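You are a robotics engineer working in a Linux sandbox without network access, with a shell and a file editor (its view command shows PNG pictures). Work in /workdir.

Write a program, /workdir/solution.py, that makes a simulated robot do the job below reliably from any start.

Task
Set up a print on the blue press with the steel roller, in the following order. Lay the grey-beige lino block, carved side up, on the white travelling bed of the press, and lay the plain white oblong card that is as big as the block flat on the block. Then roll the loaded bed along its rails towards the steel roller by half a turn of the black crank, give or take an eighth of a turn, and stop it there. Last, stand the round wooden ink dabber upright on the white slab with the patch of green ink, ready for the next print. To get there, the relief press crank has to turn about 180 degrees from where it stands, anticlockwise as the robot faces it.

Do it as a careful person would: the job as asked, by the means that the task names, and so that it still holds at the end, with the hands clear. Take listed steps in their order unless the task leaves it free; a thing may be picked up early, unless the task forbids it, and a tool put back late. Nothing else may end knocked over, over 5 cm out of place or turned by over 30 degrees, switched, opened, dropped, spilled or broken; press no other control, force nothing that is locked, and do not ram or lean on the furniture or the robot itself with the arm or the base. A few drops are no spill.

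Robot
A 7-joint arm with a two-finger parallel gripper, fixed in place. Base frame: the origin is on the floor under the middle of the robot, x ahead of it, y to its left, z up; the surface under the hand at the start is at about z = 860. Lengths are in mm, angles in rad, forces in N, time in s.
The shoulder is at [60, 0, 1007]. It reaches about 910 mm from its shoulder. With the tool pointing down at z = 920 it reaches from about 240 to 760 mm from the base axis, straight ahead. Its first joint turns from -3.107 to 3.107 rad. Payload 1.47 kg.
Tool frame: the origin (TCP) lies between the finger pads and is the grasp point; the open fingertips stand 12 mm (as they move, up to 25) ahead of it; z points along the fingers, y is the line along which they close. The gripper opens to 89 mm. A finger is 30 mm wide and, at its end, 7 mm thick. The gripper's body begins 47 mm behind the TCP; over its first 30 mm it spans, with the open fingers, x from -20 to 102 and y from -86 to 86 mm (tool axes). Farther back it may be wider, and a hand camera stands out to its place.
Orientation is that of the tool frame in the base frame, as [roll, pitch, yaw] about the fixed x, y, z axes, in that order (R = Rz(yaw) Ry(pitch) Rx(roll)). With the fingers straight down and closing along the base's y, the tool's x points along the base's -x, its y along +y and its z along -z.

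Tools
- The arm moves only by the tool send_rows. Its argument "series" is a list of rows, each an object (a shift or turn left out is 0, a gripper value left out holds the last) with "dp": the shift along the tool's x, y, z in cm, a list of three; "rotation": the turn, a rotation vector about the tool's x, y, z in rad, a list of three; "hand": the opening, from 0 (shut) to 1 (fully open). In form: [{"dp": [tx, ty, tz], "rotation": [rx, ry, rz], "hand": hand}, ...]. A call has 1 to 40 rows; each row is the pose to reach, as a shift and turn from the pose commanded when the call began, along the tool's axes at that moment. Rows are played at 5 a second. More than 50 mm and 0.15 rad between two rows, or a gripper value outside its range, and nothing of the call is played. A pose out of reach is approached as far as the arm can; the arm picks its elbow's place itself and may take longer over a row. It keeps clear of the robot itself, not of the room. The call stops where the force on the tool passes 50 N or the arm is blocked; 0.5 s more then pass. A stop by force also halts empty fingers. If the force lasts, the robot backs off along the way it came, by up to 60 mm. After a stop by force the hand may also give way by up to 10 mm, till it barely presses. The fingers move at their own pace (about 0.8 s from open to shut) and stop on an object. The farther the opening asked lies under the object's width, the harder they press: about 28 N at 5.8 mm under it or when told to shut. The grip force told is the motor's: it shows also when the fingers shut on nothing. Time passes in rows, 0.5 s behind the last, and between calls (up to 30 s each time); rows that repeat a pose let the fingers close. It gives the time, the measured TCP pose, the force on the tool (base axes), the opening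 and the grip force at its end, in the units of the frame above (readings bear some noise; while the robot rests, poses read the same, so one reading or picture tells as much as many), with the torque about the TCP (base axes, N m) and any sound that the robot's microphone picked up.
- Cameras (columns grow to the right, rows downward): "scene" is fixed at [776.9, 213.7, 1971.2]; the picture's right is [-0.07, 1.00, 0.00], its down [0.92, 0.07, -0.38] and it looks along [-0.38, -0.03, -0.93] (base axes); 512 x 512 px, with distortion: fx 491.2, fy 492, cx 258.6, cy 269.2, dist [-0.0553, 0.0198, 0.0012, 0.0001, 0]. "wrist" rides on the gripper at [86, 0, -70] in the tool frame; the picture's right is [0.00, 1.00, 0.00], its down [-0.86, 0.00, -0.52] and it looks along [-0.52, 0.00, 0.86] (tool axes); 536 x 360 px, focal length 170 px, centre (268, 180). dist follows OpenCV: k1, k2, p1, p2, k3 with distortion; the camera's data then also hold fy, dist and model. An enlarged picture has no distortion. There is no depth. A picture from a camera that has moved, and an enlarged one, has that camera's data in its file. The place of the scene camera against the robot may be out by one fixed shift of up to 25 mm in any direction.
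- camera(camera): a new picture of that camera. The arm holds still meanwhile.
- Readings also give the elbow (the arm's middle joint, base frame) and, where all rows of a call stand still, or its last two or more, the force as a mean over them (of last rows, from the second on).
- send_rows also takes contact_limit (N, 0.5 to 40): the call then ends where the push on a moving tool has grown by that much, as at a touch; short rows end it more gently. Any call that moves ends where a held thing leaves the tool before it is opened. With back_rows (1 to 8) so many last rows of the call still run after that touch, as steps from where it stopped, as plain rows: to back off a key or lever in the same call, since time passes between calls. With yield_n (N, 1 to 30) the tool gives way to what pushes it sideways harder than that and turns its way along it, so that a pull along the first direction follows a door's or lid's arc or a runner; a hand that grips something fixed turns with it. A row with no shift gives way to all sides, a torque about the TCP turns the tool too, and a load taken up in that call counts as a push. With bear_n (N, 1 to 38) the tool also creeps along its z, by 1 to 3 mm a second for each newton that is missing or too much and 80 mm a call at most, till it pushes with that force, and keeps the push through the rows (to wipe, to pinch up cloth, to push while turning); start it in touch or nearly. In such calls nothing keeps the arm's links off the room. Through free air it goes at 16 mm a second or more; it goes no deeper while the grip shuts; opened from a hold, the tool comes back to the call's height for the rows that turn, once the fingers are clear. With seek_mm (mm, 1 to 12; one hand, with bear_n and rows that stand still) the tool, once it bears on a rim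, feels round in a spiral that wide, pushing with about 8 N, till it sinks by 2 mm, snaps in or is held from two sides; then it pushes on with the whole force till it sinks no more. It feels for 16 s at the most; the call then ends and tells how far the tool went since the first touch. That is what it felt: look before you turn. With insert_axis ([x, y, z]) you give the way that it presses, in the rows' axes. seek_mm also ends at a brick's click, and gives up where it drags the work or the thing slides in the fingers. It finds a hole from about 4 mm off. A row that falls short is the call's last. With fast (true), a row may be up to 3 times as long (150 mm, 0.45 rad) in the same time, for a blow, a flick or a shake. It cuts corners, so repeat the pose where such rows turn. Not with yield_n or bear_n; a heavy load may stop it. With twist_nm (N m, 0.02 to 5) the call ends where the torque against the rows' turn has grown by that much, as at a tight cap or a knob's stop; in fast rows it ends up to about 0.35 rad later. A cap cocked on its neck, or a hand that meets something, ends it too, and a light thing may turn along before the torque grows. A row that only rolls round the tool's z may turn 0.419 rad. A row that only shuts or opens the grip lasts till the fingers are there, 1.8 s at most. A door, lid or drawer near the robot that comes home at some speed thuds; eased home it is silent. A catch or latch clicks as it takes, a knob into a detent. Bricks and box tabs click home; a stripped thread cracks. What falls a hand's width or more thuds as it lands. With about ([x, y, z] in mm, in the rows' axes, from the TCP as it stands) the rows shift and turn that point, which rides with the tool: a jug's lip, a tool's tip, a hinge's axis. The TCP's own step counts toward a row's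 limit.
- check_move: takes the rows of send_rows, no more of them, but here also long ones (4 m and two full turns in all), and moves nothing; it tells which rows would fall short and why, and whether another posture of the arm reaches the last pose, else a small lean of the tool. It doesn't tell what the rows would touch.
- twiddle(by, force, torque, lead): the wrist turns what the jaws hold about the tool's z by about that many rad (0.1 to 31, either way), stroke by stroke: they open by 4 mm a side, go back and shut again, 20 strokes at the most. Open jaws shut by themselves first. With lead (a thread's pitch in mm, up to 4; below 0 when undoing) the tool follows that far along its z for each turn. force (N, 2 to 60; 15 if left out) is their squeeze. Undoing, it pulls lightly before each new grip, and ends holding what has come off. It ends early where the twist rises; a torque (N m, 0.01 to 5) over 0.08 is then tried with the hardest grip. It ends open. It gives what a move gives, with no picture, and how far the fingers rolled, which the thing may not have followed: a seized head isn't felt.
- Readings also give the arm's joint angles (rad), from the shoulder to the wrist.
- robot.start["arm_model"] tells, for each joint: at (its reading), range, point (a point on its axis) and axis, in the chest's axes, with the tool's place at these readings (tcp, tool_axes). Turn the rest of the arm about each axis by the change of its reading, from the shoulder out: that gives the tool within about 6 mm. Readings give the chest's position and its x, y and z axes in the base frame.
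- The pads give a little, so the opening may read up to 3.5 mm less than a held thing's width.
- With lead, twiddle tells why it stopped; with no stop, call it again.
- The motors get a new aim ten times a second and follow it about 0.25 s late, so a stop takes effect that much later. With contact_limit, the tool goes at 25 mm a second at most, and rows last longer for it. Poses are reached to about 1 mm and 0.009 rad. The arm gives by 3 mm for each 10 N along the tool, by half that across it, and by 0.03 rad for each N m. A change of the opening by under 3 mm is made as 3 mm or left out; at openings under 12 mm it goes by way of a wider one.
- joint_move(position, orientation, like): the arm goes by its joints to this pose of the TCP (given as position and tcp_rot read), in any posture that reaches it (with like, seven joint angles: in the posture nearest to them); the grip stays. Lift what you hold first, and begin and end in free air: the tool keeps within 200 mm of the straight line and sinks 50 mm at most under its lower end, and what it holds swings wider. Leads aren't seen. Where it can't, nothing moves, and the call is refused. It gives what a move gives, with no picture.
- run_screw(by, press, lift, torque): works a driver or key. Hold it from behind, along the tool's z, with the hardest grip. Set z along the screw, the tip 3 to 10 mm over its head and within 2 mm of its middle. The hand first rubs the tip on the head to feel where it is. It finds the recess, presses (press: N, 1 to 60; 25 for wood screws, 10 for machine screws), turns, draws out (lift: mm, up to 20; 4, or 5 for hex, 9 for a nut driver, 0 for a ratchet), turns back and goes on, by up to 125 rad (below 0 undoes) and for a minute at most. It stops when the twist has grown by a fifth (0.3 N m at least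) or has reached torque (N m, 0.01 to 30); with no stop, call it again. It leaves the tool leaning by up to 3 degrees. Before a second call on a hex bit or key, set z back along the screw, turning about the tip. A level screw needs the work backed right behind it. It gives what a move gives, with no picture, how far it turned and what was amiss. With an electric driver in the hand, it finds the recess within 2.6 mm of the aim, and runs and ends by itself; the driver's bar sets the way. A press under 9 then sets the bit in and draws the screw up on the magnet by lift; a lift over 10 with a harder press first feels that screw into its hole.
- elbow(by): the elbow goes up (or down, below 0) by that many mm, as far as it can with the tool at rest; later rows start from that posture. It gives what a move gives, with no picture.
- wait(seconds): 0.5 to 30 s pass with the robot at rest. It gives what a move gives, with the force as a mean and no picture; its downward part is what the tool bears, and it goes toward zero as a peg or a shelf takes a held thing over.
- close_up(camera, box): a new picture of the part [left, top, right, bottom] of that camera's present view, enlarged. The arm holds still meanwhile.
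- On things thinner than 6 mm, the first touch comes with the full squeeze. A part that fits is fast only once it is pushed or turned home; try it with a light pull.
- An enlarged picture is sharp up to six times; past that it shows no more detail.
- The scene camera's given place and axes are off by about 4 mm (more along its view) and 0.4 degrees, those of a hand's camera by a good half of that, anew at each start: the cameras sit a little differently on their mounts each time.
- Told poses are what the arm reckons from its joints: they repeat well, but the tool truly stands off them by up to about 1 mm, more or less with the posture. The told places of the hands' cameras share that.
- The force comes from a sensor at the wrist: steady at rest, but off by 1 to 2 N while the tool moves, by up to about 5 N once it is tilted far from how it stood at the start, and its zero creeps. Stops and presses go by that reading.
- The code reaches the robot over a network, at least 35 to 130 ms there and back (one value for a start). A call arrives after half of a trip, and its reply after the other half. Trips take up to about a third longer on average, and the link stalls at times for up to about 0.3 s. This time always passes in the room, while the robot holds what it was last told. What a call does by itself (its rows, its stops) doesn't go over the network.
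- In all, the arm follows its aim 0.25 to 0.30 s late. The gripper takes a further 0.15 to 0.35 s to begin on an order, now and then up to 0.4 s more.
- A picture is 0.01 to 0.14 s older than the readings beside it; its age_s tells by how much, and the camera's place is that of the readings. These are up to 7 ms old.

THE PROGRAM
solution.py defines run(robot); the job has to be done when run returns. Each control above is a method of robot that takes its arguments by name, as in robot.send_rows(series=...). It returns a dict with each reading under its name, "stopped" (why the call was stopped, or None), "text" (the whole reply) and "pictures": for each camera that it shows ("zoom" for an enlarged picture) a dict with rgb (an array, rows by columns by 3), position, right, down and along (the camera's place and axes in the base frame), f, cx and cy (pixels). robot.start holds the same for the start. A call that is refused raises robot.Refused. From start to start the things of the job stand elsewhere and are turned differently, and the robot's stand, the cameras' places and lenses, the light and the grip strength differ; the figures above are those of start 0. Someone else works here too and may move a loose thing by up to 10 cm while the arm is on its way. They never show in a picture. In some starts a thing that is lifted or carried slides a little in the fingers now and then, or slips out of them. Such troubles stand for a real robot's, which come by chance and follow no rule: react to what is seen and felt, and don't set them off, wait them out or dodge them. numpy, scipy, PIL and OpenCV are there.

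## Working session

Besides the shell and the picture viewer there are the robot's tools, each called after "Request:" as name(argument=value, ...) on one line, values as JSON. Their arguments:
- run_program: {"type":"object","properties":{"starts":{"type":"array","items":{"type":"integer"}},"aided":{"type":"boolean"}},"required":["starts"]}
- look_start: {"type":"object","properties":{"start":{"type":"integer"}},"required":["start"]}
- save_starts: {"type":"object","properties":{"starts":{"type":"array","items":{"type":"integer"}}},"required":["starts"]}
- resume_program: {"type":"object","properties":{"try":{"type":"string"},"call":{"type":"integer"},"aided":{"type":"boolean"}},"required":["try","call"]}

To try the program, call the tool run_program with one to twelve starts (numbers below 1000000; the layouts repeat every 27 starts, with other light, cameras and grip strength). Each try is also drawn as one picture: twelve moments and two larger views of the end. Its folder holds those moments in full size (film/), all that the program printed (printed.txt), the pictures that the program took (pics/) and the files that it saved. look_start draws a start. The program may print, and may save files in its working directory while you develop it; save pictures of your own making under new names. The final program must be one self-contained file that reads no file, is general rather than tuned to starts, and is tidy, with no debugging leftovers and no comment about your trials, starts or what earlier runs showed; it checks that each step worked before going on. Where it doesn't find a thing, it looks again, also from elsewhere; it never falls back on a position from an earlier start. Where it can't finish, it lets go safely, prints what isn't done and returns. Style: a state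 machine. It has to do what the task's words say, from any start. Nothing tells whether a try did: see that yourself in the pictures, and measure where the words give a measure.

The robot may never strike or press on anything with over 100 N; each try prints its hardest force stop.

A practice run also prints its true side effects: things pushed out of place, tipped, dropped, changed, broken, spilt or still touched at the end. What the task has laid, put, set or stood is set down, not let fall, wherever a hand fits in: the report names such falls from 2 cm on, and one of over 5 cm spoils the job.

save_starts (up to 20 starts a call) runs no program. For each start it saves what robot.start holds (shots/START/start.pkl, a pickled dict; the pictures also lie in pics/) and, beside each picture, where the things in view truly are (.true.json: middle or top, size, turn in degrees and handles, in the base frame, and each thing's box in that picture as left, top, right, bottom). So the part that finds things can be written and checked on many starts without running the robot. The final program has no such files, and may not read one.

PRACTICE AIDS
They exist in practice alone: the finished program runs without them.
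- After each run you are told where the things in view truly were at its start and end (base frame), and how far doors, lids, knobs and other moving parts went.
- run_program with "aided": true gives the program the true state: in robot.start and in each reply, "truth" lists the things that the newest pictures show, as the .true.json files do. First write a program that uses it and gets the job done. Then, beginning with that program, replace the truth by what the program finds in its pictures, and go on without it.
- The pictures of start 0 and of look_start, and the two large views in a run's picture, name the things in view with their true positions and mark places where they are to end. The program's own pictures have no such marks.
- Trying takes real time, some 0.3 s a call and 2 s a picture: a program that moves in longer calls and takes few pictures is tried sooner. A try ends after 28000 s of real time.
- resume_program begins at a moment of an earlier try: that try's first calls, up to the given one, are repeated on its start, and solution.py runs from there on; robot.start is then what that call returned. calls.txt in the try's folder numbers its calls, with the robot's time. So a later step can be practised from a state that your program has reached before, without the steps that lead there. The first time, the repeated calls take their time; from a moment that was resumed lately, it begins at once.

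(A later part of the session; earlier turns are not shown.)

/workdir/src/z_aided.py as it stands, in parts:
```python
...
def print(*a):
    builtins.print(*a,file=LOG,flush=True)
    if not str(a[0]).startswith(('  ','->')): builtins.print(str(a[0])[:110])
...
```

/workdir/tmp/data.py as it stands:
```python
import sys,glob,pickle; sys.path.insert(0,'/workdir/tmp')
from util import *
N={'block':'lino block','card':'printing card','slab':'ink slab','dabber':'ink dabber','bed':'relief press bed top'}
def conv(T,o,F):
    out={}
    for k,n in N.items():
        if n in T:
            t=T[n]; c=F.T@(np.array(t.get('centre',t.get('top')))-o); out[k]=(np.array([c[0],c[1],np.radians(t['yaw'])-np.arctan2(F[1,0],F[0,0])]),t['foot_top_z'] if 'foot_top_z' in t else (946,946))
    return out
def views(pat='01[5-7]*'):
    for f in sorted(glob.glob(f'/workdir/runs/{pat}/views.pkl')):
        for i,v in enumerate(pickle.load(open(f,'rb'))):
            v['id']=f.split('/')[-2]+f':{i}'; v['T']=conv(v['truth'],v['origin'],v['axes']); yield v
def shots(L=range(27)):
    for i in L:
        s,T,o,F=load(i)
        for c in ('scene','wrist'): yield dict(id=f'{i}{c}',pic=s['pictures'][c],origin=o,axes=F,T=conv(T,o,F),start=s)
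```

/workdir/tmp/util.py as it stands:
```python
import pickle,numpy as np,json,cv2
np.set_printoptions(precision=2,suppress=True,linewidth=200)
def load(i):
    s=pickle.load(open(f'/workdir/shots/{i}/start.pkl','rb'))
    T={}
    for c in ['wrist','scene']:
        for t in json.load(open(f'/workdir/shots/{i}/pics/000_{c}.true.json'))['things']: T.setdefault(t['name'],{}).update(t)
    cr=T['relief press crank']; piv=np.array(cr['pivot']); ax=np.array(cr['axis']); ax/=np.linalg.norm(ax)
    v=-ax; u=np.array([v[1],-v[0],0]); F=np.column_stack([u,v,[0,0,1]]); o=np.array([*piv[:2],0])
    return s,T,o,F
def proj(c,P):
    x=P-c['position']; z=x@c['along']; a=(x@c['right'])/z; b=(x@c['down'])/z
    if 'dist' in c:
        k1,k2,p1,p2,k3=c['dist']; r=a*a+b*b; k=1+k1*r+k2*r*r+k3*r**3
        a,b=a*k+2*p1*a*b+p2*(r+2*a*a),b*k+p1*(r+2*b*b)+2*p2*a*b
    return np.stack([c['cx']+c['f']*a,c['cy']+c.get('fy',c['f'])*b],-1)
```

Request:
run_program(starts=[1108,1109,1111,1113,1114,1115,1116,1117,1118,1119,1120,1121], aided=true)

```text
start 1108: the program ran to its end; ended at 311 s after 167 calls; force stops 0; side effects: none; picture: runs/022_start1108/film.png
truly, at the start (base frame, mm): lino block middle [624.0, 25.0, 863.0], turned 135.0 degrees; relief press bed top top [684.0, 334.0, 946.0], turned -45.0 degrees; printing card middle [502.0, 106.0, 860.0], turned -44.0 degrees; relief press crank middle [793.0, 213.0, 984.0], turned to 0.0 degrees (shut 0.0, open 667.0); ink dabber middle [414.0, 303.0, 907.0], turned 174.0 degrees; ink slab middle [795.0, -68.0, 864.0], turned 9.0 degrees
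truly, at the end (base frame, mm): lino block middle [742.0, 283.0, 949.0], turned 135.0 degrees; relief press bed top top [745.0, 273.0, 946.0], turned -45.0 degrees; printing card middle [742.0, 282.0, 953.0], turned -45.0 degrees; relief press crank middle [793.0, 213.0, 976.0], turned to 176.9 degrees (shut 0.0, open 667.0); ink dabber middle [793.0, -68.0, 915.0], turned 138.0 degrees; ink slab middle [795.0, -68.0, 864.0], turned 9.0 degrees
truly, parts that move: relief press crank turns from 0 (shut) to 667 (open) degrees: 0 at the start, 0 to 176.9 on the way, 176.9 at the end; relief press bed slides from 0 (shut) to 326 (open) mm: 0 at the start, 0 to 86.4 on the way, 86.4 at the end; tenth drying rack leaf turns from 0 (shut) to 40 (open) degrees: -0 at the start, -0 to -0 on the way, -0 at the end; ninth drying rack leaf turns from 0 (shut) to 40 (open) degrees: -0 at the start, -0 to -0 on the way, -0 at the end; eighth drying rack leaf turns from 0 (shut) to 40 (open) degrees: -0 at the start, -0 to -0 on the way, -0 at the end; seventh drying rack leaf turns from 0 (shut) to 40 (open) degrees: -0 at the start, -0 to -0 on the way, -0 at the end; lino drawer slides from 0 (shut) to 416 (open) mm: 0 at the start, 0 to 0 on the way, 0 at the end; card drawer slides from 0 (shut) to 416 (open) mm: 0 at the start, 0 to 0 on the way, 0 at the end
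Done: the block and the card lie on the bed, the crank is turned and the dabber stands on the ink.
{'slide_1': 2}

start 1109: the program ran to its end; ended at 318 s after 180 calls; force stops 0; side effects: none; picture: runs/022_start1109/film.png
truly, at the start (base frame, mm): lino block middle [638.0, 38.0, 863.0], turned 39.0 degrees; relief press bed top top [684.0, 405.0, 946.0], turned -45.0 degrees; printing card middle [502.0, 177.0, 860.0], turned -44.0 degrees; relief press crank middle [793.0, 284.0, 984.0], turned to 0.0 degrees (shut 0.0, open 667.0); ink dabber middle [432.0, 285.0, 907.0], turned 158.0 degrees; ink slab middle [817.0, -178.0, 864.0], turned 12.0 degrees
truly, at the end (base frame, mm): lino block middle [741.0, 345.0, 949.0], turned -46.0 degrees; relief press bed top top [746.0, 343.0, 946.0], turned -45.0 degrees; printing card middle [740.0, 343.0, 953.0], turned -47.0 degrees; relief press crank middle [793.0, 284.0, 976.0], turned to 179.5 degrees (shut 0.0, open 667.0); ink dabber middle [817.0, -178.0, 915.0], turned 150.0 degrees; ink slab middle [817.0, -178.0, 864.0], turned 12.0 degrees
truly, parts that move: relief press crank turns from 0 (shut) to 667 (open) degrees: 0 at the start, 0 to 179.5 on the way, 179.5 at the end; relief press bed slides from 0 (shut) to 326 (open) mm: 0 at the start, 0 to 87.7 on the way, 87.7 at the end; lino drawer slides from 0 (shut) to 416 (open) mm: 0 at the start, 0 to 0 on the way, 0 at the end; tenth drying rack leaf turns from 0 (shut) to 40 (open) degrees: -0 at the start, -0 to -0 on the way, -0 at the end; ninth drying rack leaf turns from 0 (shut) to 40 (open) degrees: -0 at the start, -0 to -0 on the way, -0 at the end; eighth drying rack leaf turns from 0 (shut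) to 40 (open) degrees: -0 at the start, -0 to -0 on the way, -0 at the end; card drawer slides from 0 (shut) to 416 (open) mm: 0 at the start, 0 to 0 on the way, 0 at the end; flower press platen slides from 0 (shut) to 33 (open) mm: 0 at the start, 0 to 0 on the way, 0 at the end
turn_crank: stopped in row 28: the held thing left the tool; the commanded pose is now the measured one
Done: the block and the card lie on the bed, the crank is turned and the dabber stands on the ink.
{'slide_1': 2, 'turn_c2': 2}

start 1111: the program ran to its end; ended at 269 s after 153 calls; force stops 0; side effects: none; picture: runs/022_start1111/film.png
truly, at the start (base frame, mm): lino block middle [356.0, 360.0, 863.0], turned -93.0 degrees; relief press bed top top [197.0, 620.0, 946.0], turned 0.0 degrees; printing card middle [230.0, 330.0, 860.0], turned 1.0 degrees; relief press crank middle [360.0, 612.0, 984.0], turned to 0.0 degrees (shut 0.0, open 667.0); ink dabber middle [136.0, 464.0, 907.0], turned -116.0 degrees; ink slab middle [584.0, 386.0, 864.0], turned 179.0 degrees; relief press bed middle [197.0, 620.0, 940.0], slid to 0.0 (shut 0.0, open 326.0)
truly, at the end (base frame, mm): lino block middle [275.0, 622.0, 949.0], turned 180.0 degrees; relief press bed top top [283.0, 620.0, 946.0], turned 0.0 degrees; printing card middle [274.0, 622.0, 953.0], turned -1.0 degrees; relief press crank middle [359.0, 612.0, 976.0], turned to 175.9 degrees (shut 0.0, open 667.0); ink dabber middle [586.0, 399.0, 915.0], turned -116.0 degrees; ink slab middle [584.0, 386.0, 864.0], turned 179.0 degrees; cosmos blossom middle [830.0, 320.0, 862.0], turned 90.0 degrees
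truly, parts that move: relief press crank turns from 0 (shut) to 667 (open) degrees: 0 at the start, 0 to 175.9 on the way, 175.9 at the end; relief press bed slides from 0 (shut) to 326 (open) mm: 0 at the start, 0 to 86 on the way, 86 at the end; tenth drying rack leaf turns from 0 (shut) to 40 (open) degrees: -0 at the start, -0 to -0 on the way, -0 at the end; ninth drying rack leaf turns from 0 (shut) to 40 (open) degrees: -0 at the start, -0 to -0 on the way, -0 at the end; eighth drying rack leaf turns from 0 (shut) to 40 (open) degrees: -0 at the start, -0 to -0 on the way, -0 at the end; lino drawer slides from 0 (shut) to 416 (open) mm: 0 at the start, 0 to 0 on the way, 0 at the end; card drawer slides from 0 (shut) to 416 (open) mm: 0 at the start, 0 to 0 on the way, 0 at the end; seventh drying rack leaf turns from 0 (shut) to 40 (open) degrees: -0 at the start, -0 to -0 on the way, -0 at the end
Done: the block and the card lie on the bed, the crank is turned and the dabber stands on the ink.
{}

start 1113: the program ran to its end; ended at 291 s after 166 calls; force stops 0; side effects: none; picture: runs/022_start1113/film.png
truly, at the start (base frame, mm): lino block middle [467.0, -45.0, 863.0], turned 25.0 degrees; relief press bed top top [578.0, 299.0, 946.0], turned -45.0 degrees; printing card middle [396.0, 71.0, 860.0], turned -44.0 degrees; relief press crank middle [687.0, 178.0, 984.0], turned to 0.0 degrees (shut 0.0, open 667.0); ink dabber middle [392.0, 244.0, 907.0], turned -81.0 degrees; ink slab middle [780.0, -207.0, 864.0], turned 71.0 degrees; tenth drying rack leaf middle [293.0, 618.0, 1065.0], turned to -0.0 degrees (shut 0.0, open 40.0); poster painting middle [276.0, 601.0, 984.0], its own corners [[112.0, 606.0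, 984.0], [313.0, 441.0, 983.0], [440.0, 596.0, 984.0], [239.0, 761.0, 983.0]], 100% lying open; ninth drying rack leaf middle [293.0, 618.0, 980.0], turned to -0.0 degrees (shut 0.0, open 40.0); relief press bed middle [578.0, 299.0, 940.0], slid to 0.0 (shut 0.0, open 326.0)
truly, at the end (base frame, mm): lino block middle [635.0, 247.0, 949.0], turned -42.0 degrees; relief press bed top top [639.0, 237.0, 946.0], turned -45.0 degrees; printing card middle [632.0, 248.0, 953.0], turned -42.0 degrees; relief press crank middle [687.0, 178.0, 976.0], turned to 178.6 degrees (shut 0.0, open 667.0); ink dabber middle [778.0, -207.0, 915.0], turned -93.0 degrees; ink slab middle [780.0, -207.0, 864.0], turned 71.0 degrees; cosmos blossom middle [813.0, -361.0, 862.0], turned 45.0 degrees; flower press screw middle [969.0, -290.0, 1033.0], turned to 0.0 degrees (shut 0.0, open 1440.0)
truly, parts that move: relief press crank turns from 0 (shut) to 667 (open) degrees: 0 at the start, 0 to 178.6 on the way, 178.6 at the end; tenth drying rack leaf turns from 0 (shut) to 40 (open) degrees: -0 at the start, -0 to -0 on the way, -0 at the end; ninth drying rack leaf turns from 0 (shut) to 40 (open) degrees: -0 at the start, -0 to -0 on the way, -0 at the end; relief press bed slides from 0 (shut) to 326 (open) mm: 0 at the start, 0 to 87.3 on the way, 87.3 at the end; lino drawer slides from 0 (shut) to 416 (open) mm: 0 at the start, 0 to 0 on the way, 0 at the end; eighth drying rack leaf turns from 0 (shut) to 40 (open) degrees: -0 at the start, -0 to -0 on the way, -0 at the end; card drawer slides from 0 (shut) to 416 (open) mm: 0 at the start, 0 to 0 on the way, 0 at the end; seventh drying rack leaf turns from 0 (shut) to 40 (open) degrees: -0 at the start, -0 to -0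 on the way, -0 at the end
turn_crank: stopped in row 25: the held thing left the tool; the commanded pose is now the measured one
Done: the block and the card lie on the bed, the crank is turned and the dabber stands on the ink.
{'turn_c2': 2}

start 1114: the program ran to its end; ended at 276 s after 153 calls; force stops 0; side effects: none; picture: runs/022_start1114/film.png
truly, at the start (base frame, mm): lino block middle [457.0, -66.0, 863.0], turned -49.0 degrees; relief press bed top top [578.0, 299.0, 946.0], turned -45.0 degrees; printing card middle [396.0, 71.0, 860.0], turned -44.0 degrees; relief press crank middle [687.0, 178.0, 984.0], turned to 0.0 degrees (shut 0.0, open 667.0); ink dabber middle [373.0, 269.0, 907.0], turned -50.0 degrees; ink slab middle [759.0, -140.0, 864.0], turned -130.0 degrees
truly, at the end (base frame, mm): lino block middle [636.0, 241.0, 949.0], turned -45.0 degrees; relief press bed top top [639.0, 237.0, 946.0], turned -45.0 degrees; printing card middle [631.0, 241.0, 953.0], turned -45.0 degrees; relief press crank middle [687.0, 178.0, 976.0], turned to 178.6 degrees (shut 0.0, open 667.0); ink dabber middle [759.0, -141.0, 915.0], turned -56.0 degrees; ink slab middle [759.0, -140.0, 864.0], turned -130.0 degrees; cosmos blossom middle [813.0, -361.0, 862.0], turned 45.0 degrees
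truly, parts that move: relief press crank turns from 0 (shut) to 667 (open) degrees: 0 at the start, 0 to 178.6 on the way, 178.6 at the end; relief press bed slides from 0 (shut) to 326 (open) mm: 0 at the start, 0 to 87.3 on the way, 87.3 at the end; tenth drying rack leaf turns from 0 (shut) to 40 (open) degrees: -0 at the start, -0 to -0 on the way, -0 at the end; ninth drying rack leaf turns from 0 (shut) to 40 (open) degrees: -0 at the start, -0 to -0 on the way, -0 at the end; eighth drying rack leaf turns from 0 (shut) to 40 (open) degrees: -0 at the start, -0 to -0 on the way, -0 at the end; lino drawer slides from 0 (shut) to 416 (open) mm: 0 at the start, 0 to 0 on the way, 0 at the end; card drawer slides from 0 (shut) to 416 (open) mm: 0 at the start, 0 to 0 on the way, 0 at the end; flower press platen slides from 0 (shut) to 33 (open) mm: 0 at the start, 0 to 0 on the way, 0 at the end
Done: the block and the card lie on the bed, the crank is turned and the dabber stands on the ink.
{}

start 1115: the program ran to its end; ended at 329 s after 180 calls; force stops 0; side effects: none; picture: runs/022_start1115/film.png
truly, at the start (base frame, mm): lino block middle [652.0, 54.0, 863.0], turned -16.0 degrees; relief press bed top top [684.0, 405.0, 946.0], turned -45.0 degrees; printing card middle [502.0, 177.0, 860.0], turned -44.0 degrees; relief press crank middle [793.0, 284.0, 984.0], turned to 0.0 degrees (shut 0.0, open 667.0); ink dabber middle [374.0, 241.0, 907.0], turned -81.0 degrees; ink slab middle [850.0, -75.0, 864.0], turned 82.0 degrees; tenth drying rack leaf middle [399.0, 724.0, 1065.0], turned to -0.0 degrees (shut 0.0, open 40.0); poster painting middle [382.0, 707.0, 984.0], its own corners [[218.0, 712.0, 984.0],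 [419.0, 547.0, 983.0], [546.0, 702.0, 984.0], [345.0, 867.0, 983.0]], 100% lying open; ninth drying rack leaf middle [399.0, 724.0, 980.0], turned to -0.0 degrees (shut 0.0, open 40.0)
truly, at the end (base frame, mm): lino block middle [744.0, 350.0, 949.0], turned -46.0 degrees; relief press bed top top [745.0, 344.0, 946.0], turned -45.0 degrees; printing card middle [745.0, 349.0, 953.0], turned -46.0 degrees; relief press crank middle [793.0, 284.0, 976.0], turned to 178.0 degrees (shut 0.0, open 667.0); ink dabber middle [848.0, -76.0, 915.0], turned -83.0 degrees; ink slab middle [850.0, -75.0, 864.0], turned 82.0 degrees
truly, parts that move: relief press crank turns from 0 (shut) to 667 (open) degrees: 0 at the start, 0 to 178 on the way, 178 at the end; tenth drying rack leaf turns from 0 (shut) to 40 (open) degrees: -0 at the start, -0 to -0 on the way, -0 at the end; ninth drying rack leaf turns from 0 (shut) to 40 (open) degrees: -0 at the start, -0 to -0 on the way, -0 at the end; relief press bed slides from 0 (shut) to 326 (open) mm: 0 at the start, 0 to 87 on the way, 87 at the end; eighth drying rack leaf turns from 0 (shut) to 40 (open) degrees: -0 at the start, -0 to -0 on the way, -0 at the end; lino drawer slides from 0 (shut) to 416 (open) mm: 0 at the start, 0 to 0 on the way, 0 at the end; card drawer slides from 0 (shut) to 416 (open) mm: 0 at the start, 0 to 0 on the way, 0 at the end; seventh drying rack leaf turns from 0 (shut) to 40 (open) degrees: -0 at the start, -0 to -0 on the way, -0 at the end
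turn_crank: stopped in row 27: the held thing left the tool; the commanded pose is now the measured one
Done: the block and the card lie on the bed, the crank is turned and the dabber stands on the ink.
{'slide_1': 2, 'turn_c2': 2}

start 1116: the program ran to its end; ended at 327 s after 181 calls; force stops 0; side effects: none; picture: runs/022_start1116/film.png
truly, at the start (base frame, mm): lino block middle [624.0, 0.0, 863.0], turned 5.0 degrees; relief press bed top top [613.0, 405.0, 946.0], turned -45.0 degrees; printing card middle [431.0, 177.0, 860.0], turned -44.0 degrees; relief press crank middle [722.0, 284.0, 984.0], turned to 0.0 degrees (shut 0.0, open 667.0); ink dabber middle [380.0, 344.0, 907.0], turned -47.0 degrees; ink slab middle [724.0, -143.0, 864.0], turned -157.0 degrees
truly, at the end (base frame, mm): lino block middle [666.0, 354.0, 949.0], turned -45.0 degrees; relief press bed top top [674.0, 344.0, 946.0], turned -45.0 degrees; printing card middle [665.0, 352.0, 953.0], turned -45.0 degrees; relief press crank middle [722.0, 284.0, 976.0], turned to 176.3 degrees (shut 0.0, open 667.0); ink dabber middle [723.0, -143.0, 915.0], turned -54.0 degrees; ink slab middle [724.0, -143.0, 864.0], turned -157.0 degrees; cosmos blossom middle [849.0, -255.0, 862.0], turned 45.0 degrees; flower press screw middle [1004.0, -184.0, 1033.0], turned to 0.0 degrees (shut 0.0, open 1440.0)
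truly, parts that move: relief press crank turns from 0 (shut) to 667 (open) degrees: 0 at the start, 0 to 176.3 on the way, 176.3 at the end; relief press bed slides from 0 (shut) to 326 (open) mm: 0 at the start, 0 to 86.2 on the way, 86.2 at the end; tenth drying rack leaf turns from 0 (shut) to 40 (open) degrees: -0 at the start, -0 to -0 on the way, -0 at the end; ninth drying rack leaf turns from 0 (shut) to 40 (open) degrees: -0 at the start, -0 to -0 on the way, -0 at the end; eighth drying rack leaf turns from 0 (shut) to 40 (open) degrees: -0 at the start, -0 to -0 on the way, -0 at the end; flower press platen slides from 0 (shut) to 33 (open) mm: 0 at the start, 0 to 0 on the way, 0 at the end; flower press screw turns from 0 (shut) to 1440 (open) degrees: 0 at the start, 0 to 0 on the way, 0 at the end; lino drawer slides from 0 (shut) to 416 (open) mm: 0 at the start, 0 to 0 on the way, 0 at the end
Done: the block and the card lie on the bed, the crank is turned and the dabber stands on the ink.
{'slide_0': 2}

start 1117: the program ran to its end; ended at 317 s after 169 calls; force stops 0; side effects: none; picture: runs/022_start1117/film.png
truly, at the start (base frame, mm): lino block middle [516.0, 144.0, 863.0], turned 41.0 degrees; relief press bed top top [578.0, 440.0, 946.0], turned -45.0 degrees; printing card middle [396.0, 212.0, 860.0], turned -44.0 degrees; relief press crank middle [687.0, 319.0, 984.0], turned to 0.0 degrees (shut 0.0, open 667.0); ink dabber middle [261.0, 340.0, 907.0], turned -156.0 degrees; ink slab middle [721.0, -1.0, 864.0], turned -176.0 degrees; relief press bed middle [578.0, 440.0, 940.0], slid to 0.0 (shut 0.0, open 326.0)
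truly, at the end (base frame, mm): lino block middle [621.0, 400.0, 949.0], turned -46.0 degrees; relief press bed top top [625.0, 393.0, 946.0], turned -45.0 degrees; printing card middle [621.0, 399.0, 953.0], turned -46.0 degrees; relief press crank middle [685.0, 321.0, 977.0], turned to 136.9 degrees (shut 0.0, open 667.0); ink dabber middle [261.0, 340.0, 907.0], turned -156.0 degrees; ink slab middle [721.0, -1.0, 864.0], turned -176.0 degrees; relief press bed middle [625.0, 393.0, 940.0], slid to 66.9 (shut 0.0, open 326.0); ink pot middle [775.0, 420.0, 1447.0], turned -29.0 degrees
truly, parts that move: relief press crank turns from 0 (shut) to 667 (open) degrees: 0 at the start, 0 to 137.6 on the way, 136.9 at the end; relief press bed slides from 0 (shut) to 326 (open) mm: 0 at the start, 0 to 67.3 on the way, 66.9 at the end; tenth drying rack leaf turns from 0 (shut) to 40 (open) degrees: -0 at the start, -0 to -0 on the way, -0 at the end; ninth drying rack leaf turns from 0 (shut) to 40 (open) degrees: -0 at the start, -0 to -0 on the way, -0 at the end; eighth drying rack leaf turns from 0 (shut) to 40 (open) degrees: -0 at the start, -0 to -0 on the way, -0 at the end; flower press platen slides from 0 (shut) to 33 (open) mm: 0 at the start, 0 to 0 on the way, 0 at the end; lino drawer slides from 0 (shut) to 416 (open) mm: 0 at the start, 0 to 0 on the way, 0 at the end; seventh drying rack leaf turns from 0 (shut) to 40 (open) degrees: -0 at the start, -0 to -0 on the way, -0 at the end
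turn_crank: stopped in row 24: the held thing left the tool; the commanded pose is now the measured one
Not finished (too many tries): the crank is not turned by half a turn; the dabber does not stand on the slab.
{'slide_1': 2, 'lay_sh1': 2, 'turn_c2': 5}

start 1118: the program ran to its end; ended at 289 s after 166 calls; force stops 0; side effects: none; picture: runs/022_start1118/film.png
truly, at the start (base frame, mm): lino block middle [638.0, 35.0, 863.0], turned 160.0 degrees; relief press bed top top [684.0, 334.0, 946.0], turned -45.0 degrees; printing card middle [502.0, 106.0, 860.0], turned -44.0 degrees; relief press crank middle [793.0, 213.0, 984.0], turned to 0.0 degrees (shut 0.0, open 667.0); ink dabber middle [540.0, 194.0, 907.0], turned 34.0 degrees; ink slab middle [730.0, -175.0, 864.0], turned 140.0 degrees; relief press bed middle [684.0, 334.0, 940.0], slid to 0.0 (shut 0.0, open 326.0); tenth drying rack leaf middle [399.0, 653.0, 1065.0], turned to -0.0 degrees (shut 0.0, open 40.0); poster painting middle [382.0, 636.0, 984.0], its own corners [[218.0, 641.0, 984.0], [419.0, 477.0, 983.0], [546.0, 631.0, 984.0], [345.0, 796.0, 983.0]], 100% lying open; ninth drying rack leaf middle [399.0, 653.0, 980.0], turned to -0.0 degrees (shut 0.0, open 40.0)
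truly, at the end (base frame, mm): lino block middle [743.0, 276.0, 949.0], turned 134.0 degrees; relief press bed top top [745.0, 273.0, 946.0], turned -45.0 degrees; printing card middle [746.0, 277.0, 953.0], turned -47.0 degrees; relief press crank middle [793.0, 213.0, 976.0], turned to 178.2 degrees (shut 0.0, open 667.0); ink dabber middle [728.0, -174.0, 915.0], turned 25.0 degrees; ink slab middle [730.0, -175.0, 864.0], turned 140.0 degrees
truly, parts that move: relief press crank turns from 0 (shut) to 667 (open) degrees: 0 at the start, 0 to 178.2 on the way, 178.2 at the end; relief press bed slides from 0 (shut) to 326 (open) mm: 0 at the start, 0 to 87.1 on the way, 87.1 at the end; tenth drying rack leaf turns from 0 (shut) to 40 (open) degrees: -0 at the start, -0 to -0 on the way, -0 at the end; ninth drying rack leaf turns from 0 (shut) to 40 (open) degrees: -0 at the start, -0 to -0 on the way, -0 at the end; lino drawer slides from 0 (shut) to 416 (open) mm: 0 at the start, 0 to 0 on the way, 0 at the end; eighth drying rack leaf turns from 0 (shut) to 40 (open) degrees: -0 at the start, -0 to -0 on the way, -0 at the end; seventh drying rack leaf turns from 0 (shut) to 40 (open) degrees: -0 at the start, -0 to -0 on the way, -0 at the end; card drawer slides from 0 (shut) to 416 (open) mm: 0 at the start, 0 to 0 on the way, 0 at the end
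Done: the block and the card lie on the bed, the crank is turned and the dabber stands on the ink.
{'slide_1': 2}

start 1119: the program ran to its end; ended at 318 s after 182 calls; force stops 0; side effects: none; picture: runs/022_start1119/film.png
truly, at the start (base frame, mm): lino block middle [618.0, 52.0, 863.0], turned -9.0 degrees; relief press bed top top [684.0, 405.0, 946.0], turned -45.0 degrees; printing card middle [502.0, 177.0, 860.0], turned -44.0 degrees; relief press crank middle [793.0, 284.0, 984.0], turned to 0.0 degrees (shut 0.0, open 667.0); ink dabber middle [575.0, 225.0, 907.0], turned -84.0 degrees; ink slab middle [738.0, -92.0, 864.0], turned 4.0 degrees
truly, at the end (base frame, mm): lino block middle [741.0, 354.0, 949.0], turned -46.0 degrees; relief press bed top top [745.0, 343.0, 946.0], turned -45.0 degrees; printing card middle [739.0, 352.0, 953.0], turned -46.0 degrees; relief press crank middle [793.0, 284.0, 976.0], turned to 178.2 degrees (shut 0.0, open 667.0); ink dabber middle [739.0, -93.0, 915.0], turned -89.0 degrees; ink slab middle [738.0, -92.0, 864.0], turned 4.0 degrees
truly, parts that move: relief press crank turns from 0 (shut) to 667 (open) degrees: 0 at the start, 0 to 178.2 on the way, 178.2 at the end; relief press bed slides from 0 (shut) to 326 (open) mm: 0 at the start, 0 to 87.1 on the way, 87.1 at the end; tenth drying rack leaf turns from 0 (shut) to 40 (open) degrees: -0 at the start, -0 to -0 on the way, -0 at the end; ninth drying rack leaf turns from 0 (shut) to 40 (open) degrees: -0 at the start, -0 to -0 on the way, -0 at the end; lino drawer slides from 0 (shut) to 416 (open) mm: 0 at the start, 0 to 0 on the way, 0 at the end; eighth drying rack leaf turns from 0 (shut) to 40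 (open) degrees: -0 at the start, -0 to -0 on the way, -0 at the end; seventh drying rack leaf turns from 0 (shut) to 40 (open) degrees: -0 at the start, -0 to -0 on the way, -0 at the end; card drawer slides from 0 (shut) to 416 (open) mm: 0 at the start, 0 to 0 on the way, 0 at the end
Done: the block and the card lie on the bed, the crank is turned and the dabber stands on the ink.
{'slide_1': 3}

start 1120: the program ran to its end; ended at 375 s after 211 calls; force stops 0; side effects: none; picture: runs/022_start1120/film.png
truly, at the start (base frame, mm): lino block middle [491.0, 171.0, 863.0], turned -107.0 degrees; relief press bed top top [507.0, 440.0, 946.0], turned -45.0 degrees; printing card middle [325.0, 212.0, 860.0], turned -44.0 degrees; relief press crank middle [616.0, 319.0, 984.0], turned to 0.0 degrees (shut 0.0, open 667.0); ink dabber middle [203.0, 340.0, 907.0], turned 149.0 degrees; ink slab middle [523.0, -48.0, 864.0], turned 139.0 degrees; relief press bed middle [507.0, 440.0, 940.0], slid to 0.0 (shut 0.0, open 326.0); tenth drying rack leaf middle [222.0, 759.0, 1065.0], turned to -0.0 degrees (shut 0.0, open 40.0); poster painting middle [205.0, 742.0, 984.0], its own corners [[41.0, 747.0, 984.0], [242.0, 583.0, 983.0], [369.0, 737.0, 984.0], [168.0, 902.0, 983.0]], 100% lying open
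truly, at the end (base frame, mm): lino block middle [567.0, 382.0, 949.0], turned -46.0 degrees; relief press bed top top [569.0, 378.0, 946.0], turned -45.0 degrees; printing card middle [568.0, 380.0, 953.0], turned -46.0 degrees; relief press crank middle [616.0, 319.0, 976.0], turned to 180.2 degrees (shut 0.0, open 667.0); ink dabber middle [524.0, -49.0, 915.0], turned 148.0 degrees; ink slab middle [523.0, -48.0, 864.0], turned 139.0 degrees; cosmos blossom middle [742.0, -219.0, 862.0], turned 45.0 degrees
truly, parts that move: relief press crank turns from 0 (shut) to 667 (open) degrees: 0 at the start, 0 to 180.2 on the way, 180.2 at the end; relief press bed slides from 0 (shut) to 326 (open) mm: 0 at the start, 0 to 88.1 on the way, 88.1 at the end; tenth drying rack leaf turns from 0 (shut) to 40 (open) degrees: -0 at the start, -0 to -0 on the way, -0 at the end; lino drawer slides from 0 (shut) to 416 (open) mm: 0 at the start, 0 to 0 on the way, 0 at the end; ninth drying rack leaf turns from 0 (shut) to 40 (open) degrees: -0 at the start, -0 to -0 on the way, -0 at the end; eighth drying rack leaf turns from 0 (shut) to 40 (open) degrees: -0 at the start, -0 to -0 on the way, -0 at the end; seventh drying rack leaf turns from 0 (shut) to 40 (open) degrees: -0 at the start, -0 to -0 on the way, -0 at the end
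Done: the block and the card lie on the bed, the crank is turned and the dabber stands on the ink.
{'slide_0': 3, 'slide_1': 3}

start 1121: the program ran to its end; ended at 339 s after 195 calls; force stops 0; side effects: none; picture: runs/022_start1121/film.png
truly, at the start (base frame, mm): lino block middle [458.0, 276.0, 863.0], turned 16.0 degrees; relief press bed top top [507.0, 582.0, 946.0], turned -45.0 degrees; printing card middle [325.0, 353.0, 860.0], turned -44.0 degrees; relief press crank middle [616.0, 461.0, 984.0], turned to 0.0 degrees (shut 0.0, open 667.0); ink dabber middle [217.0, 407.0, 907.0], turned -104.0 degrees; ink slab middle [551.0, 77.0, 864.0], turned 46.0 degrees
truly, at the end (base frame, mm): relief press bed top top [567.0, 522.0, 946.0], turned -45.0 degrees; printing card middle [566.0, 526.0, 953.0], turned -47.0 degrees; relief press crank middle [616.0, 461.0, 976.0], turned to 174.3 degrees (shut 0.0, open 667.0); ink dabber middle [548.0, 76.0, 915.0], turned -125.0 degrees; ink slab middle [551.0, 77.0, 864.0], turned 46.0 degrees; cosmos blossom middle [742.0, -78.0, 862.0], turned 45.0 degrees; flower press screw middle [898.0, -7.0, 1033.0], turned to 0.0 degrees (shut 0.0, open 1440.0)
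truly, parts that move: relief press crank turns from 0 (shut) to 667 (open) degrees: 0 at the start, 0 to 174.3 on the way, 174.3 at the end; relief press bed slides from 0 (shut) to 326 (open) mm: 0 at the start, 0 to 85.2 on the way, 85.2 at the end; tenth drying rack leaf turns from 0 (shut) to 40 (open) degrees: -0 at the start, -0 to -0 on the way, -0 at the end; ninth drying rack leaf turns from 0 (shut) to 40 (open) degrees: -0 at the start, -0 to -0 on the way, -0 at the end; flower press platen slides from 0 (shut) to 33 (open) mm: 0 at the start, 0 to 0 on the way, 0 at the end; flower press screw turns from 0 (shut) to 1440 (open) degrees: 0 at the start, 0 to 0 on the way, 0 at the end; lino drawer slides from 0 (shut) to 416 (open) mm: 0 at the start, 0 to 0 on the way, 0 at the end; eighth drying rack leaf turns from 0 (shut) to 40 (open) degrees: -0 at the start, -0 to -0 on the way, -0 at the end
turn_crank: stopped in row 25: the held thing left the tool; the commanded pose is now the measured one
Done: the block and the card lie on the bed, the crank is turned and the dabber stands on the ink.
{'slide_0': 2, 'slide_1': 2, 'turn_c2': 2}
```

```bash
cd /workdir; cp solution.py tmp/sol_022.py; for r in 1109 1113 1115 1121; do grep -A9 "^-> turn_crank" runs/022_start$r/log.txt | grep -E "approach|move|grip 21" | head -4| cut -c1-130; done; echo; sed -n '/grip 0 5/,$p' runs/022_start1117/log.txt | cut -c1-150; echo; grep -h -E "MOVED|refused|None|False|feel True (-?[0-9]{2}|[5-9])" runs/022*/log.txt | cut -c1-150; tail -8 runs/022_start1111/log.txt
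```

```text
   approach 1/6 q [0.1 0.2 0.  1.5 0.4 1.  2.4]
   grip 21 23.1 15.8
   move t=216 [ -25.4 -156.9  894.5] err [-26.5   1.1  -5.7] f [ 0.2 -1.6  4.8] gap 22.9 stopped in row 28: the held thing left th
   approach 1/6 q [0.2 0.2 0.  2.  0.5 0.6 2.2]
   approach 1/6 q [-0.1 -0.2  0.   2.   0.4  1.1  2.2]
   grip 21 23.2 16.4
   move t=190 [ -56.3 -156.8  908.7] err [-55.9   1.2   8.5] f [2.8 0.6 1. ] gap 23.2 stopped in row 25: the held thing left the t
   approach 1/6 q [ 0.1 -0.3 -0.   2.4  0.6  0.6  2. ]
   approach 1/6 q [ 0.2  0.2 -0.   1.6  0.4  1.   2.4]
   grip 21 23.2 16.3
   move t=227 [ -31.4 -156.3  899.2] err [-31.    1.7  -1. ] f [-0.7 -0.4  0.1] gap 22.9 stopped in row 27: the held thing left th
   approach 1/6 q [0.2 0.2 0.  2.  0.5 0.6 2.2]
   approach 4/6 q [ 1.1 -0.4 -0.3  2.6  0.4 -0.1 -0.6]
   grip 21 23.3 17.6
   move t=248 [ -59.1 -159.   907.4] err [-58.4   1.2   9.4] f [0.2 0.1 0.9] gap 22.1 stopped in row 25: the held thing left the t
   approach 4/6 q [ 0.9  0.  -0.2  2.7 -0.  -0.7  0. ]

   grip 0 5.7 21.0
   feel True 4.9
  bed True block [-170.     1.7   -0.7] z946 err [ 0.1 -0.9  0.2] z946 t0 | 
-> check_sheet (step 0, t=105)
  bench True card [-129.7 -289.6    0.6] z860 err [-0.4 -0.2 -0.5] z860 t0 edge -379.7
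-> slide_sheet (step 1, t=111)
   approach 6/60 q [ 0.6  0.   0.   2.1  0.   1.  -0.2]
   feel True 0.4
  bench True card [-128.8 -365.1    0.5] z860 err [-0.4 -0.1 -0.6] z860 t0 edge -380.5
-> lay_sheet (step 1, t=136)
   approach None/16 q [ 0.6 -0.6 -0.1  2.1  0.   1.4 -0.3]
-> slide_sheet (step 1, t=139)
   approach 6/60 q [ 0.8 -0.5 -0.   2.6  0.   1.1 -1.6]
   feel True 0.6
  bench True card [  89.2 -359.2    0.4] z860 err [-0.1 -0.2  0.3] z860 t0 edge -380.0
-> lay_sheet (step 1, t=167)
   approach 9/16 q [ 0.1 -0.5 -0.5  2.7  0.9  0.7 -0.2]
   grip 0 0.9 17.5
   feel True 0.6
  bed True card [-169.7    1.5   -1.5] z952 err [ 0.4 -1.2 -0.6] z952 t0 | block [-170.     1.7   -0.5] z946 err [ 0.1 -0.9  0.4] z946 t0
-> check_sheet (step 1, t=208)
-> find_crank (step 2, t=208)
  crank -1 bed -162.5 frame err [0.4 0.7] 0.1 true crank 0.0
-> turn_crank (step 2, t=213)
   approach 1/6 q [ 0.3 -0.2 -0.   1.9  0.3  0.9  2.5]
   grip 21 23.1 4.5
   grip 44 44.1 0.2
-> find_crank (step 2, t=230)
  crank -1 bed -162.9 frame err [0.4 0.7] 0.1 true crank -0.0
-> turn_crank (step 2, t=236)
   approach 1/6 q [ 0.3 -0.2 -0.   1.9  0.3  0.9  2.5]
   grip 21 23.1 5.8
   move t=255 [ -56.2 -158.6  915.1] err [-54.3  -0.6  14.9] f [0.9 0.4 1.1] gap 22.5 stopped in row 24: the held thing left the tool; the command
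   grip 44 43.5 0.1
turn_crank: stopped in row 24: the held thing left the tool; the commanded pose is now the measured one
-> find_crank (step 2, t=259)
  crank 138 bed -95.6 frame err [0.4 0.7] 0.1 true crank 137.6
-> turn_crank (step 2, t=267)
   approach 1/6 q [-0.2 -0.2  0.6  2.3  0.6  0.5  2.4]
   grip 21 22.5 2.5
   grip 44 43.5 0.1
-> find_crank (step 2, t=286)
  crank 138 bed -95.8 frame err [0.4 0.7] 0.1 true crank 137.2
-> turn_crank (step 2, t=293)
   approach 1/6 q [-0.1 -0.2  0.6  2.3  0.6  0.5  2.4]
   grip 21 22.5 3.5
   grip 44 43.5 0.1
-> find_crank (step 2, t=308)
  crank 137 bed -96.1 frame err [0.4 0.7] 0.1 true crank 136.9
-> turn_crank (step 2, t=316)
   grip 89 88.8 0.0
Not finished (too many tries): the crank is not turned by half a turn; the dabber does not stand on the slab.

   approach None/42 q [ 0.5 -0.4  0.   2.   0.1  1.3 -0.3]
   feel True 5.5
   feel True 18.6
   feel True 6.6
   approach None/42 q [ 0.3 -0.8  0.   2.3  0.1  1.5 -0.4]
   feel True 8.1
   approach None/42 q [ 0.5 -0.4  0.   2.   0.1  1.3 -0.3]
   feel True 9.4
   approach None/16 q [ 0.6 -0.6 -0.1  2.1  0.   1.4 -0.3]
   grip 0 26.4 20.8
   feel True -0.4
   grip 60 60.0 0.0
-> find_dabber (step 3, t=254)
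  bench True slab [ 224.  -234.1   -1.1] z860 err [-0.5 -0.2 -0.1] z860 t0 edge -378.5
  dabber [ 227.  -218.1    0. ] z868 err [ 0.5  2.8 -0. ] z868 t0
-> finish (step 4, t=267)
Done: the block and the card lie on the bed, the crank is turned and the dabber stands on the ink.
```

```bash
cd /workdir; grep -B1 -A2 -E "feel True (-?[0-9]{2}|[6-9])" runs/022*/log.txt | cut -c10-190 | grep -v "^$" | grep -v -- "->"; cat > tmp/st.py <<'E'
import sys,glob,re,pickle,numpy as np
sys.path.insert(0,'/workdir/tmp')
from data import conv
for d in sorted(glob.glob(f'/workdir/runs/{sys.argv[1]}*')):
    L=open(d+'/log.txt').read().split('\n'); out=[]
    for i,l in enumerate(L):
        if l.startswith('   grip 0 '):
            f=[x for x in L[i+1:i+3] if 'feel' in x]; out.append(l.split()[2]+':'+(f[0].split()[2] if f else '-'))
    V=pickle.load(open(d+'/views.pkl','rb')); first=None
    for v in V:
        if v['calls'][0]=='close_view' and v['step']==1:
            T=conv(v['truth'],v['origin'],v['axes'])
            if 'card' in T and 'block' in T:
                e=T['card'][0]-T['block'][0]; e[2]=(np.degrees(e[2])+90)%180-90; out.append(str(e.round(1)))
    print(d[-4:],' '.join(out))
E
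python tmp/st.py 022
```

```text
start1113/log.txt-   grip 0 5.5 25.7
start1113/log.txt:   feel True 18.6
start1113/log.txt-  bed True block [-173.4    3.7    2.9] z946 err [ 1.5 -0.6 -0.1] z946 t0 | 
start1113/log.txt-   grip 0 0.7 22.6
start1113/log.txt:   feel True 6.6
start1113/log.txt-  bed True card [-176.     2.4    2.6] z952 err [ 1.7 -0.5 -0.4] z952 t0 | block [-173.4    2.2    2.6] z946 err [ 1.5 -2.1 -0.4] z946 t0
start1114/log.txt-   grip 0 0.9 23.1
start1114/log.txt:   feel True 8.1
start1114/log.txt-  bed True card [-171.    -3.2    0.3] z952 err [-0.8 -0.5  0.3] z952 t0 | block [-168.6   -0.2   -0.7] z946 err [-1.3 -1.7 -0.7] z946 t0
start1116/log.txt-   grip 0 5.6 26.8
start1116/log.txt:   feel True 9.4
start1116/log.txt-  bed True block [-172.6   -0.8    0.6] z946 err [ 0.6 -1.5 -0.6] z946 t0 | 
1108 5.4:4.1 0.7:-0.2 26.5:-1.6 [ 0.7 -0.7  0. ]
1109 5.7:1.9 0.8:2.4 26.5:-0.3 [ 0.7 -2.1 -1. ]
1111 5.5:5.5 0.9:3.1 26.4:-0.4 [-1.  0. -1.]
1113 5.5:18.6 0.7:6.6 26.5:-1.1 [-2.8 -1.4  0. ]
1114 5.5:4.0 0.9:8.1 26.4:-1.3 [-2.8 -4.2  0. ]
1115 5.5:3.0 0.9:-0.1 26.7:-0.8 [1.4 0.  0. ]
1116 5.6:9.4 0.8:1.6 26.5:-0.7 [ 4.2 -1.4 -1. ] [ 0.7 -2.1  0. ]
1117 5.7:4.9 0.9:0.6 [0. 0. 0.]
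1118 5.5:-0.7 0.9:-0.7 26.7:-0.8 [-0.   2.8 -1. ]
1119 5.4:3.8 0.7:-0.7 26.9:-9.3 [-1.4 -2.8  0. ]
1120 5.5:0.8 0.8:2.3 26.4:-1.2 [ 1.4 -0.   0. ]
1121 5.5:0.0 0.7:-0.2 26.4:-1.0 [0. 0. 0.]
```

```bash
cd /workdir; wc -l src/*; cat tmp/build.sh; cat tmp/ed.py
```

```text
  260 src/a_head.py
  238 src/b_arm.py
  262 src/c_slide.py
  411 src/d_vision.py
  411 src/e_job.py
  135 src/f_look.py
    0 src/log.txt
   63 src/z_aided.py
 1780 total
#!/bin/bash
# build.sh aided|aidedv
cd /workdir/src
cat a_head.py b_arm.py c_slide.py d_vision.py e_job.py f_look.py z_aided.py > ../solution.py
[ "$1" = v ] && sed -i 's/^VERBOSE=False/VERBOSE=True/' ../solution.py
python -c "exec(open('../solution.py').read())"
def sub(f,a,b,n=1):
    s=open(f).read(); assert s.count(a)>=1,(f,a); open(f,'w').write(s.replace(a,b) if n==0 else s.replace(a,b,n))
def between(f,a,b,new):
    s=open(f).read(); i=s.index(a); k=s.index(b,i) if b else len(s); open(f,'w').write(s[:i]+new+s[k:])
A,B,C,D,E,F,Z=['/workdir/src/'+f+'.py' for f in 'a_head b_arm c_slide d_vision e_job f_look z_aided'.split()]
```

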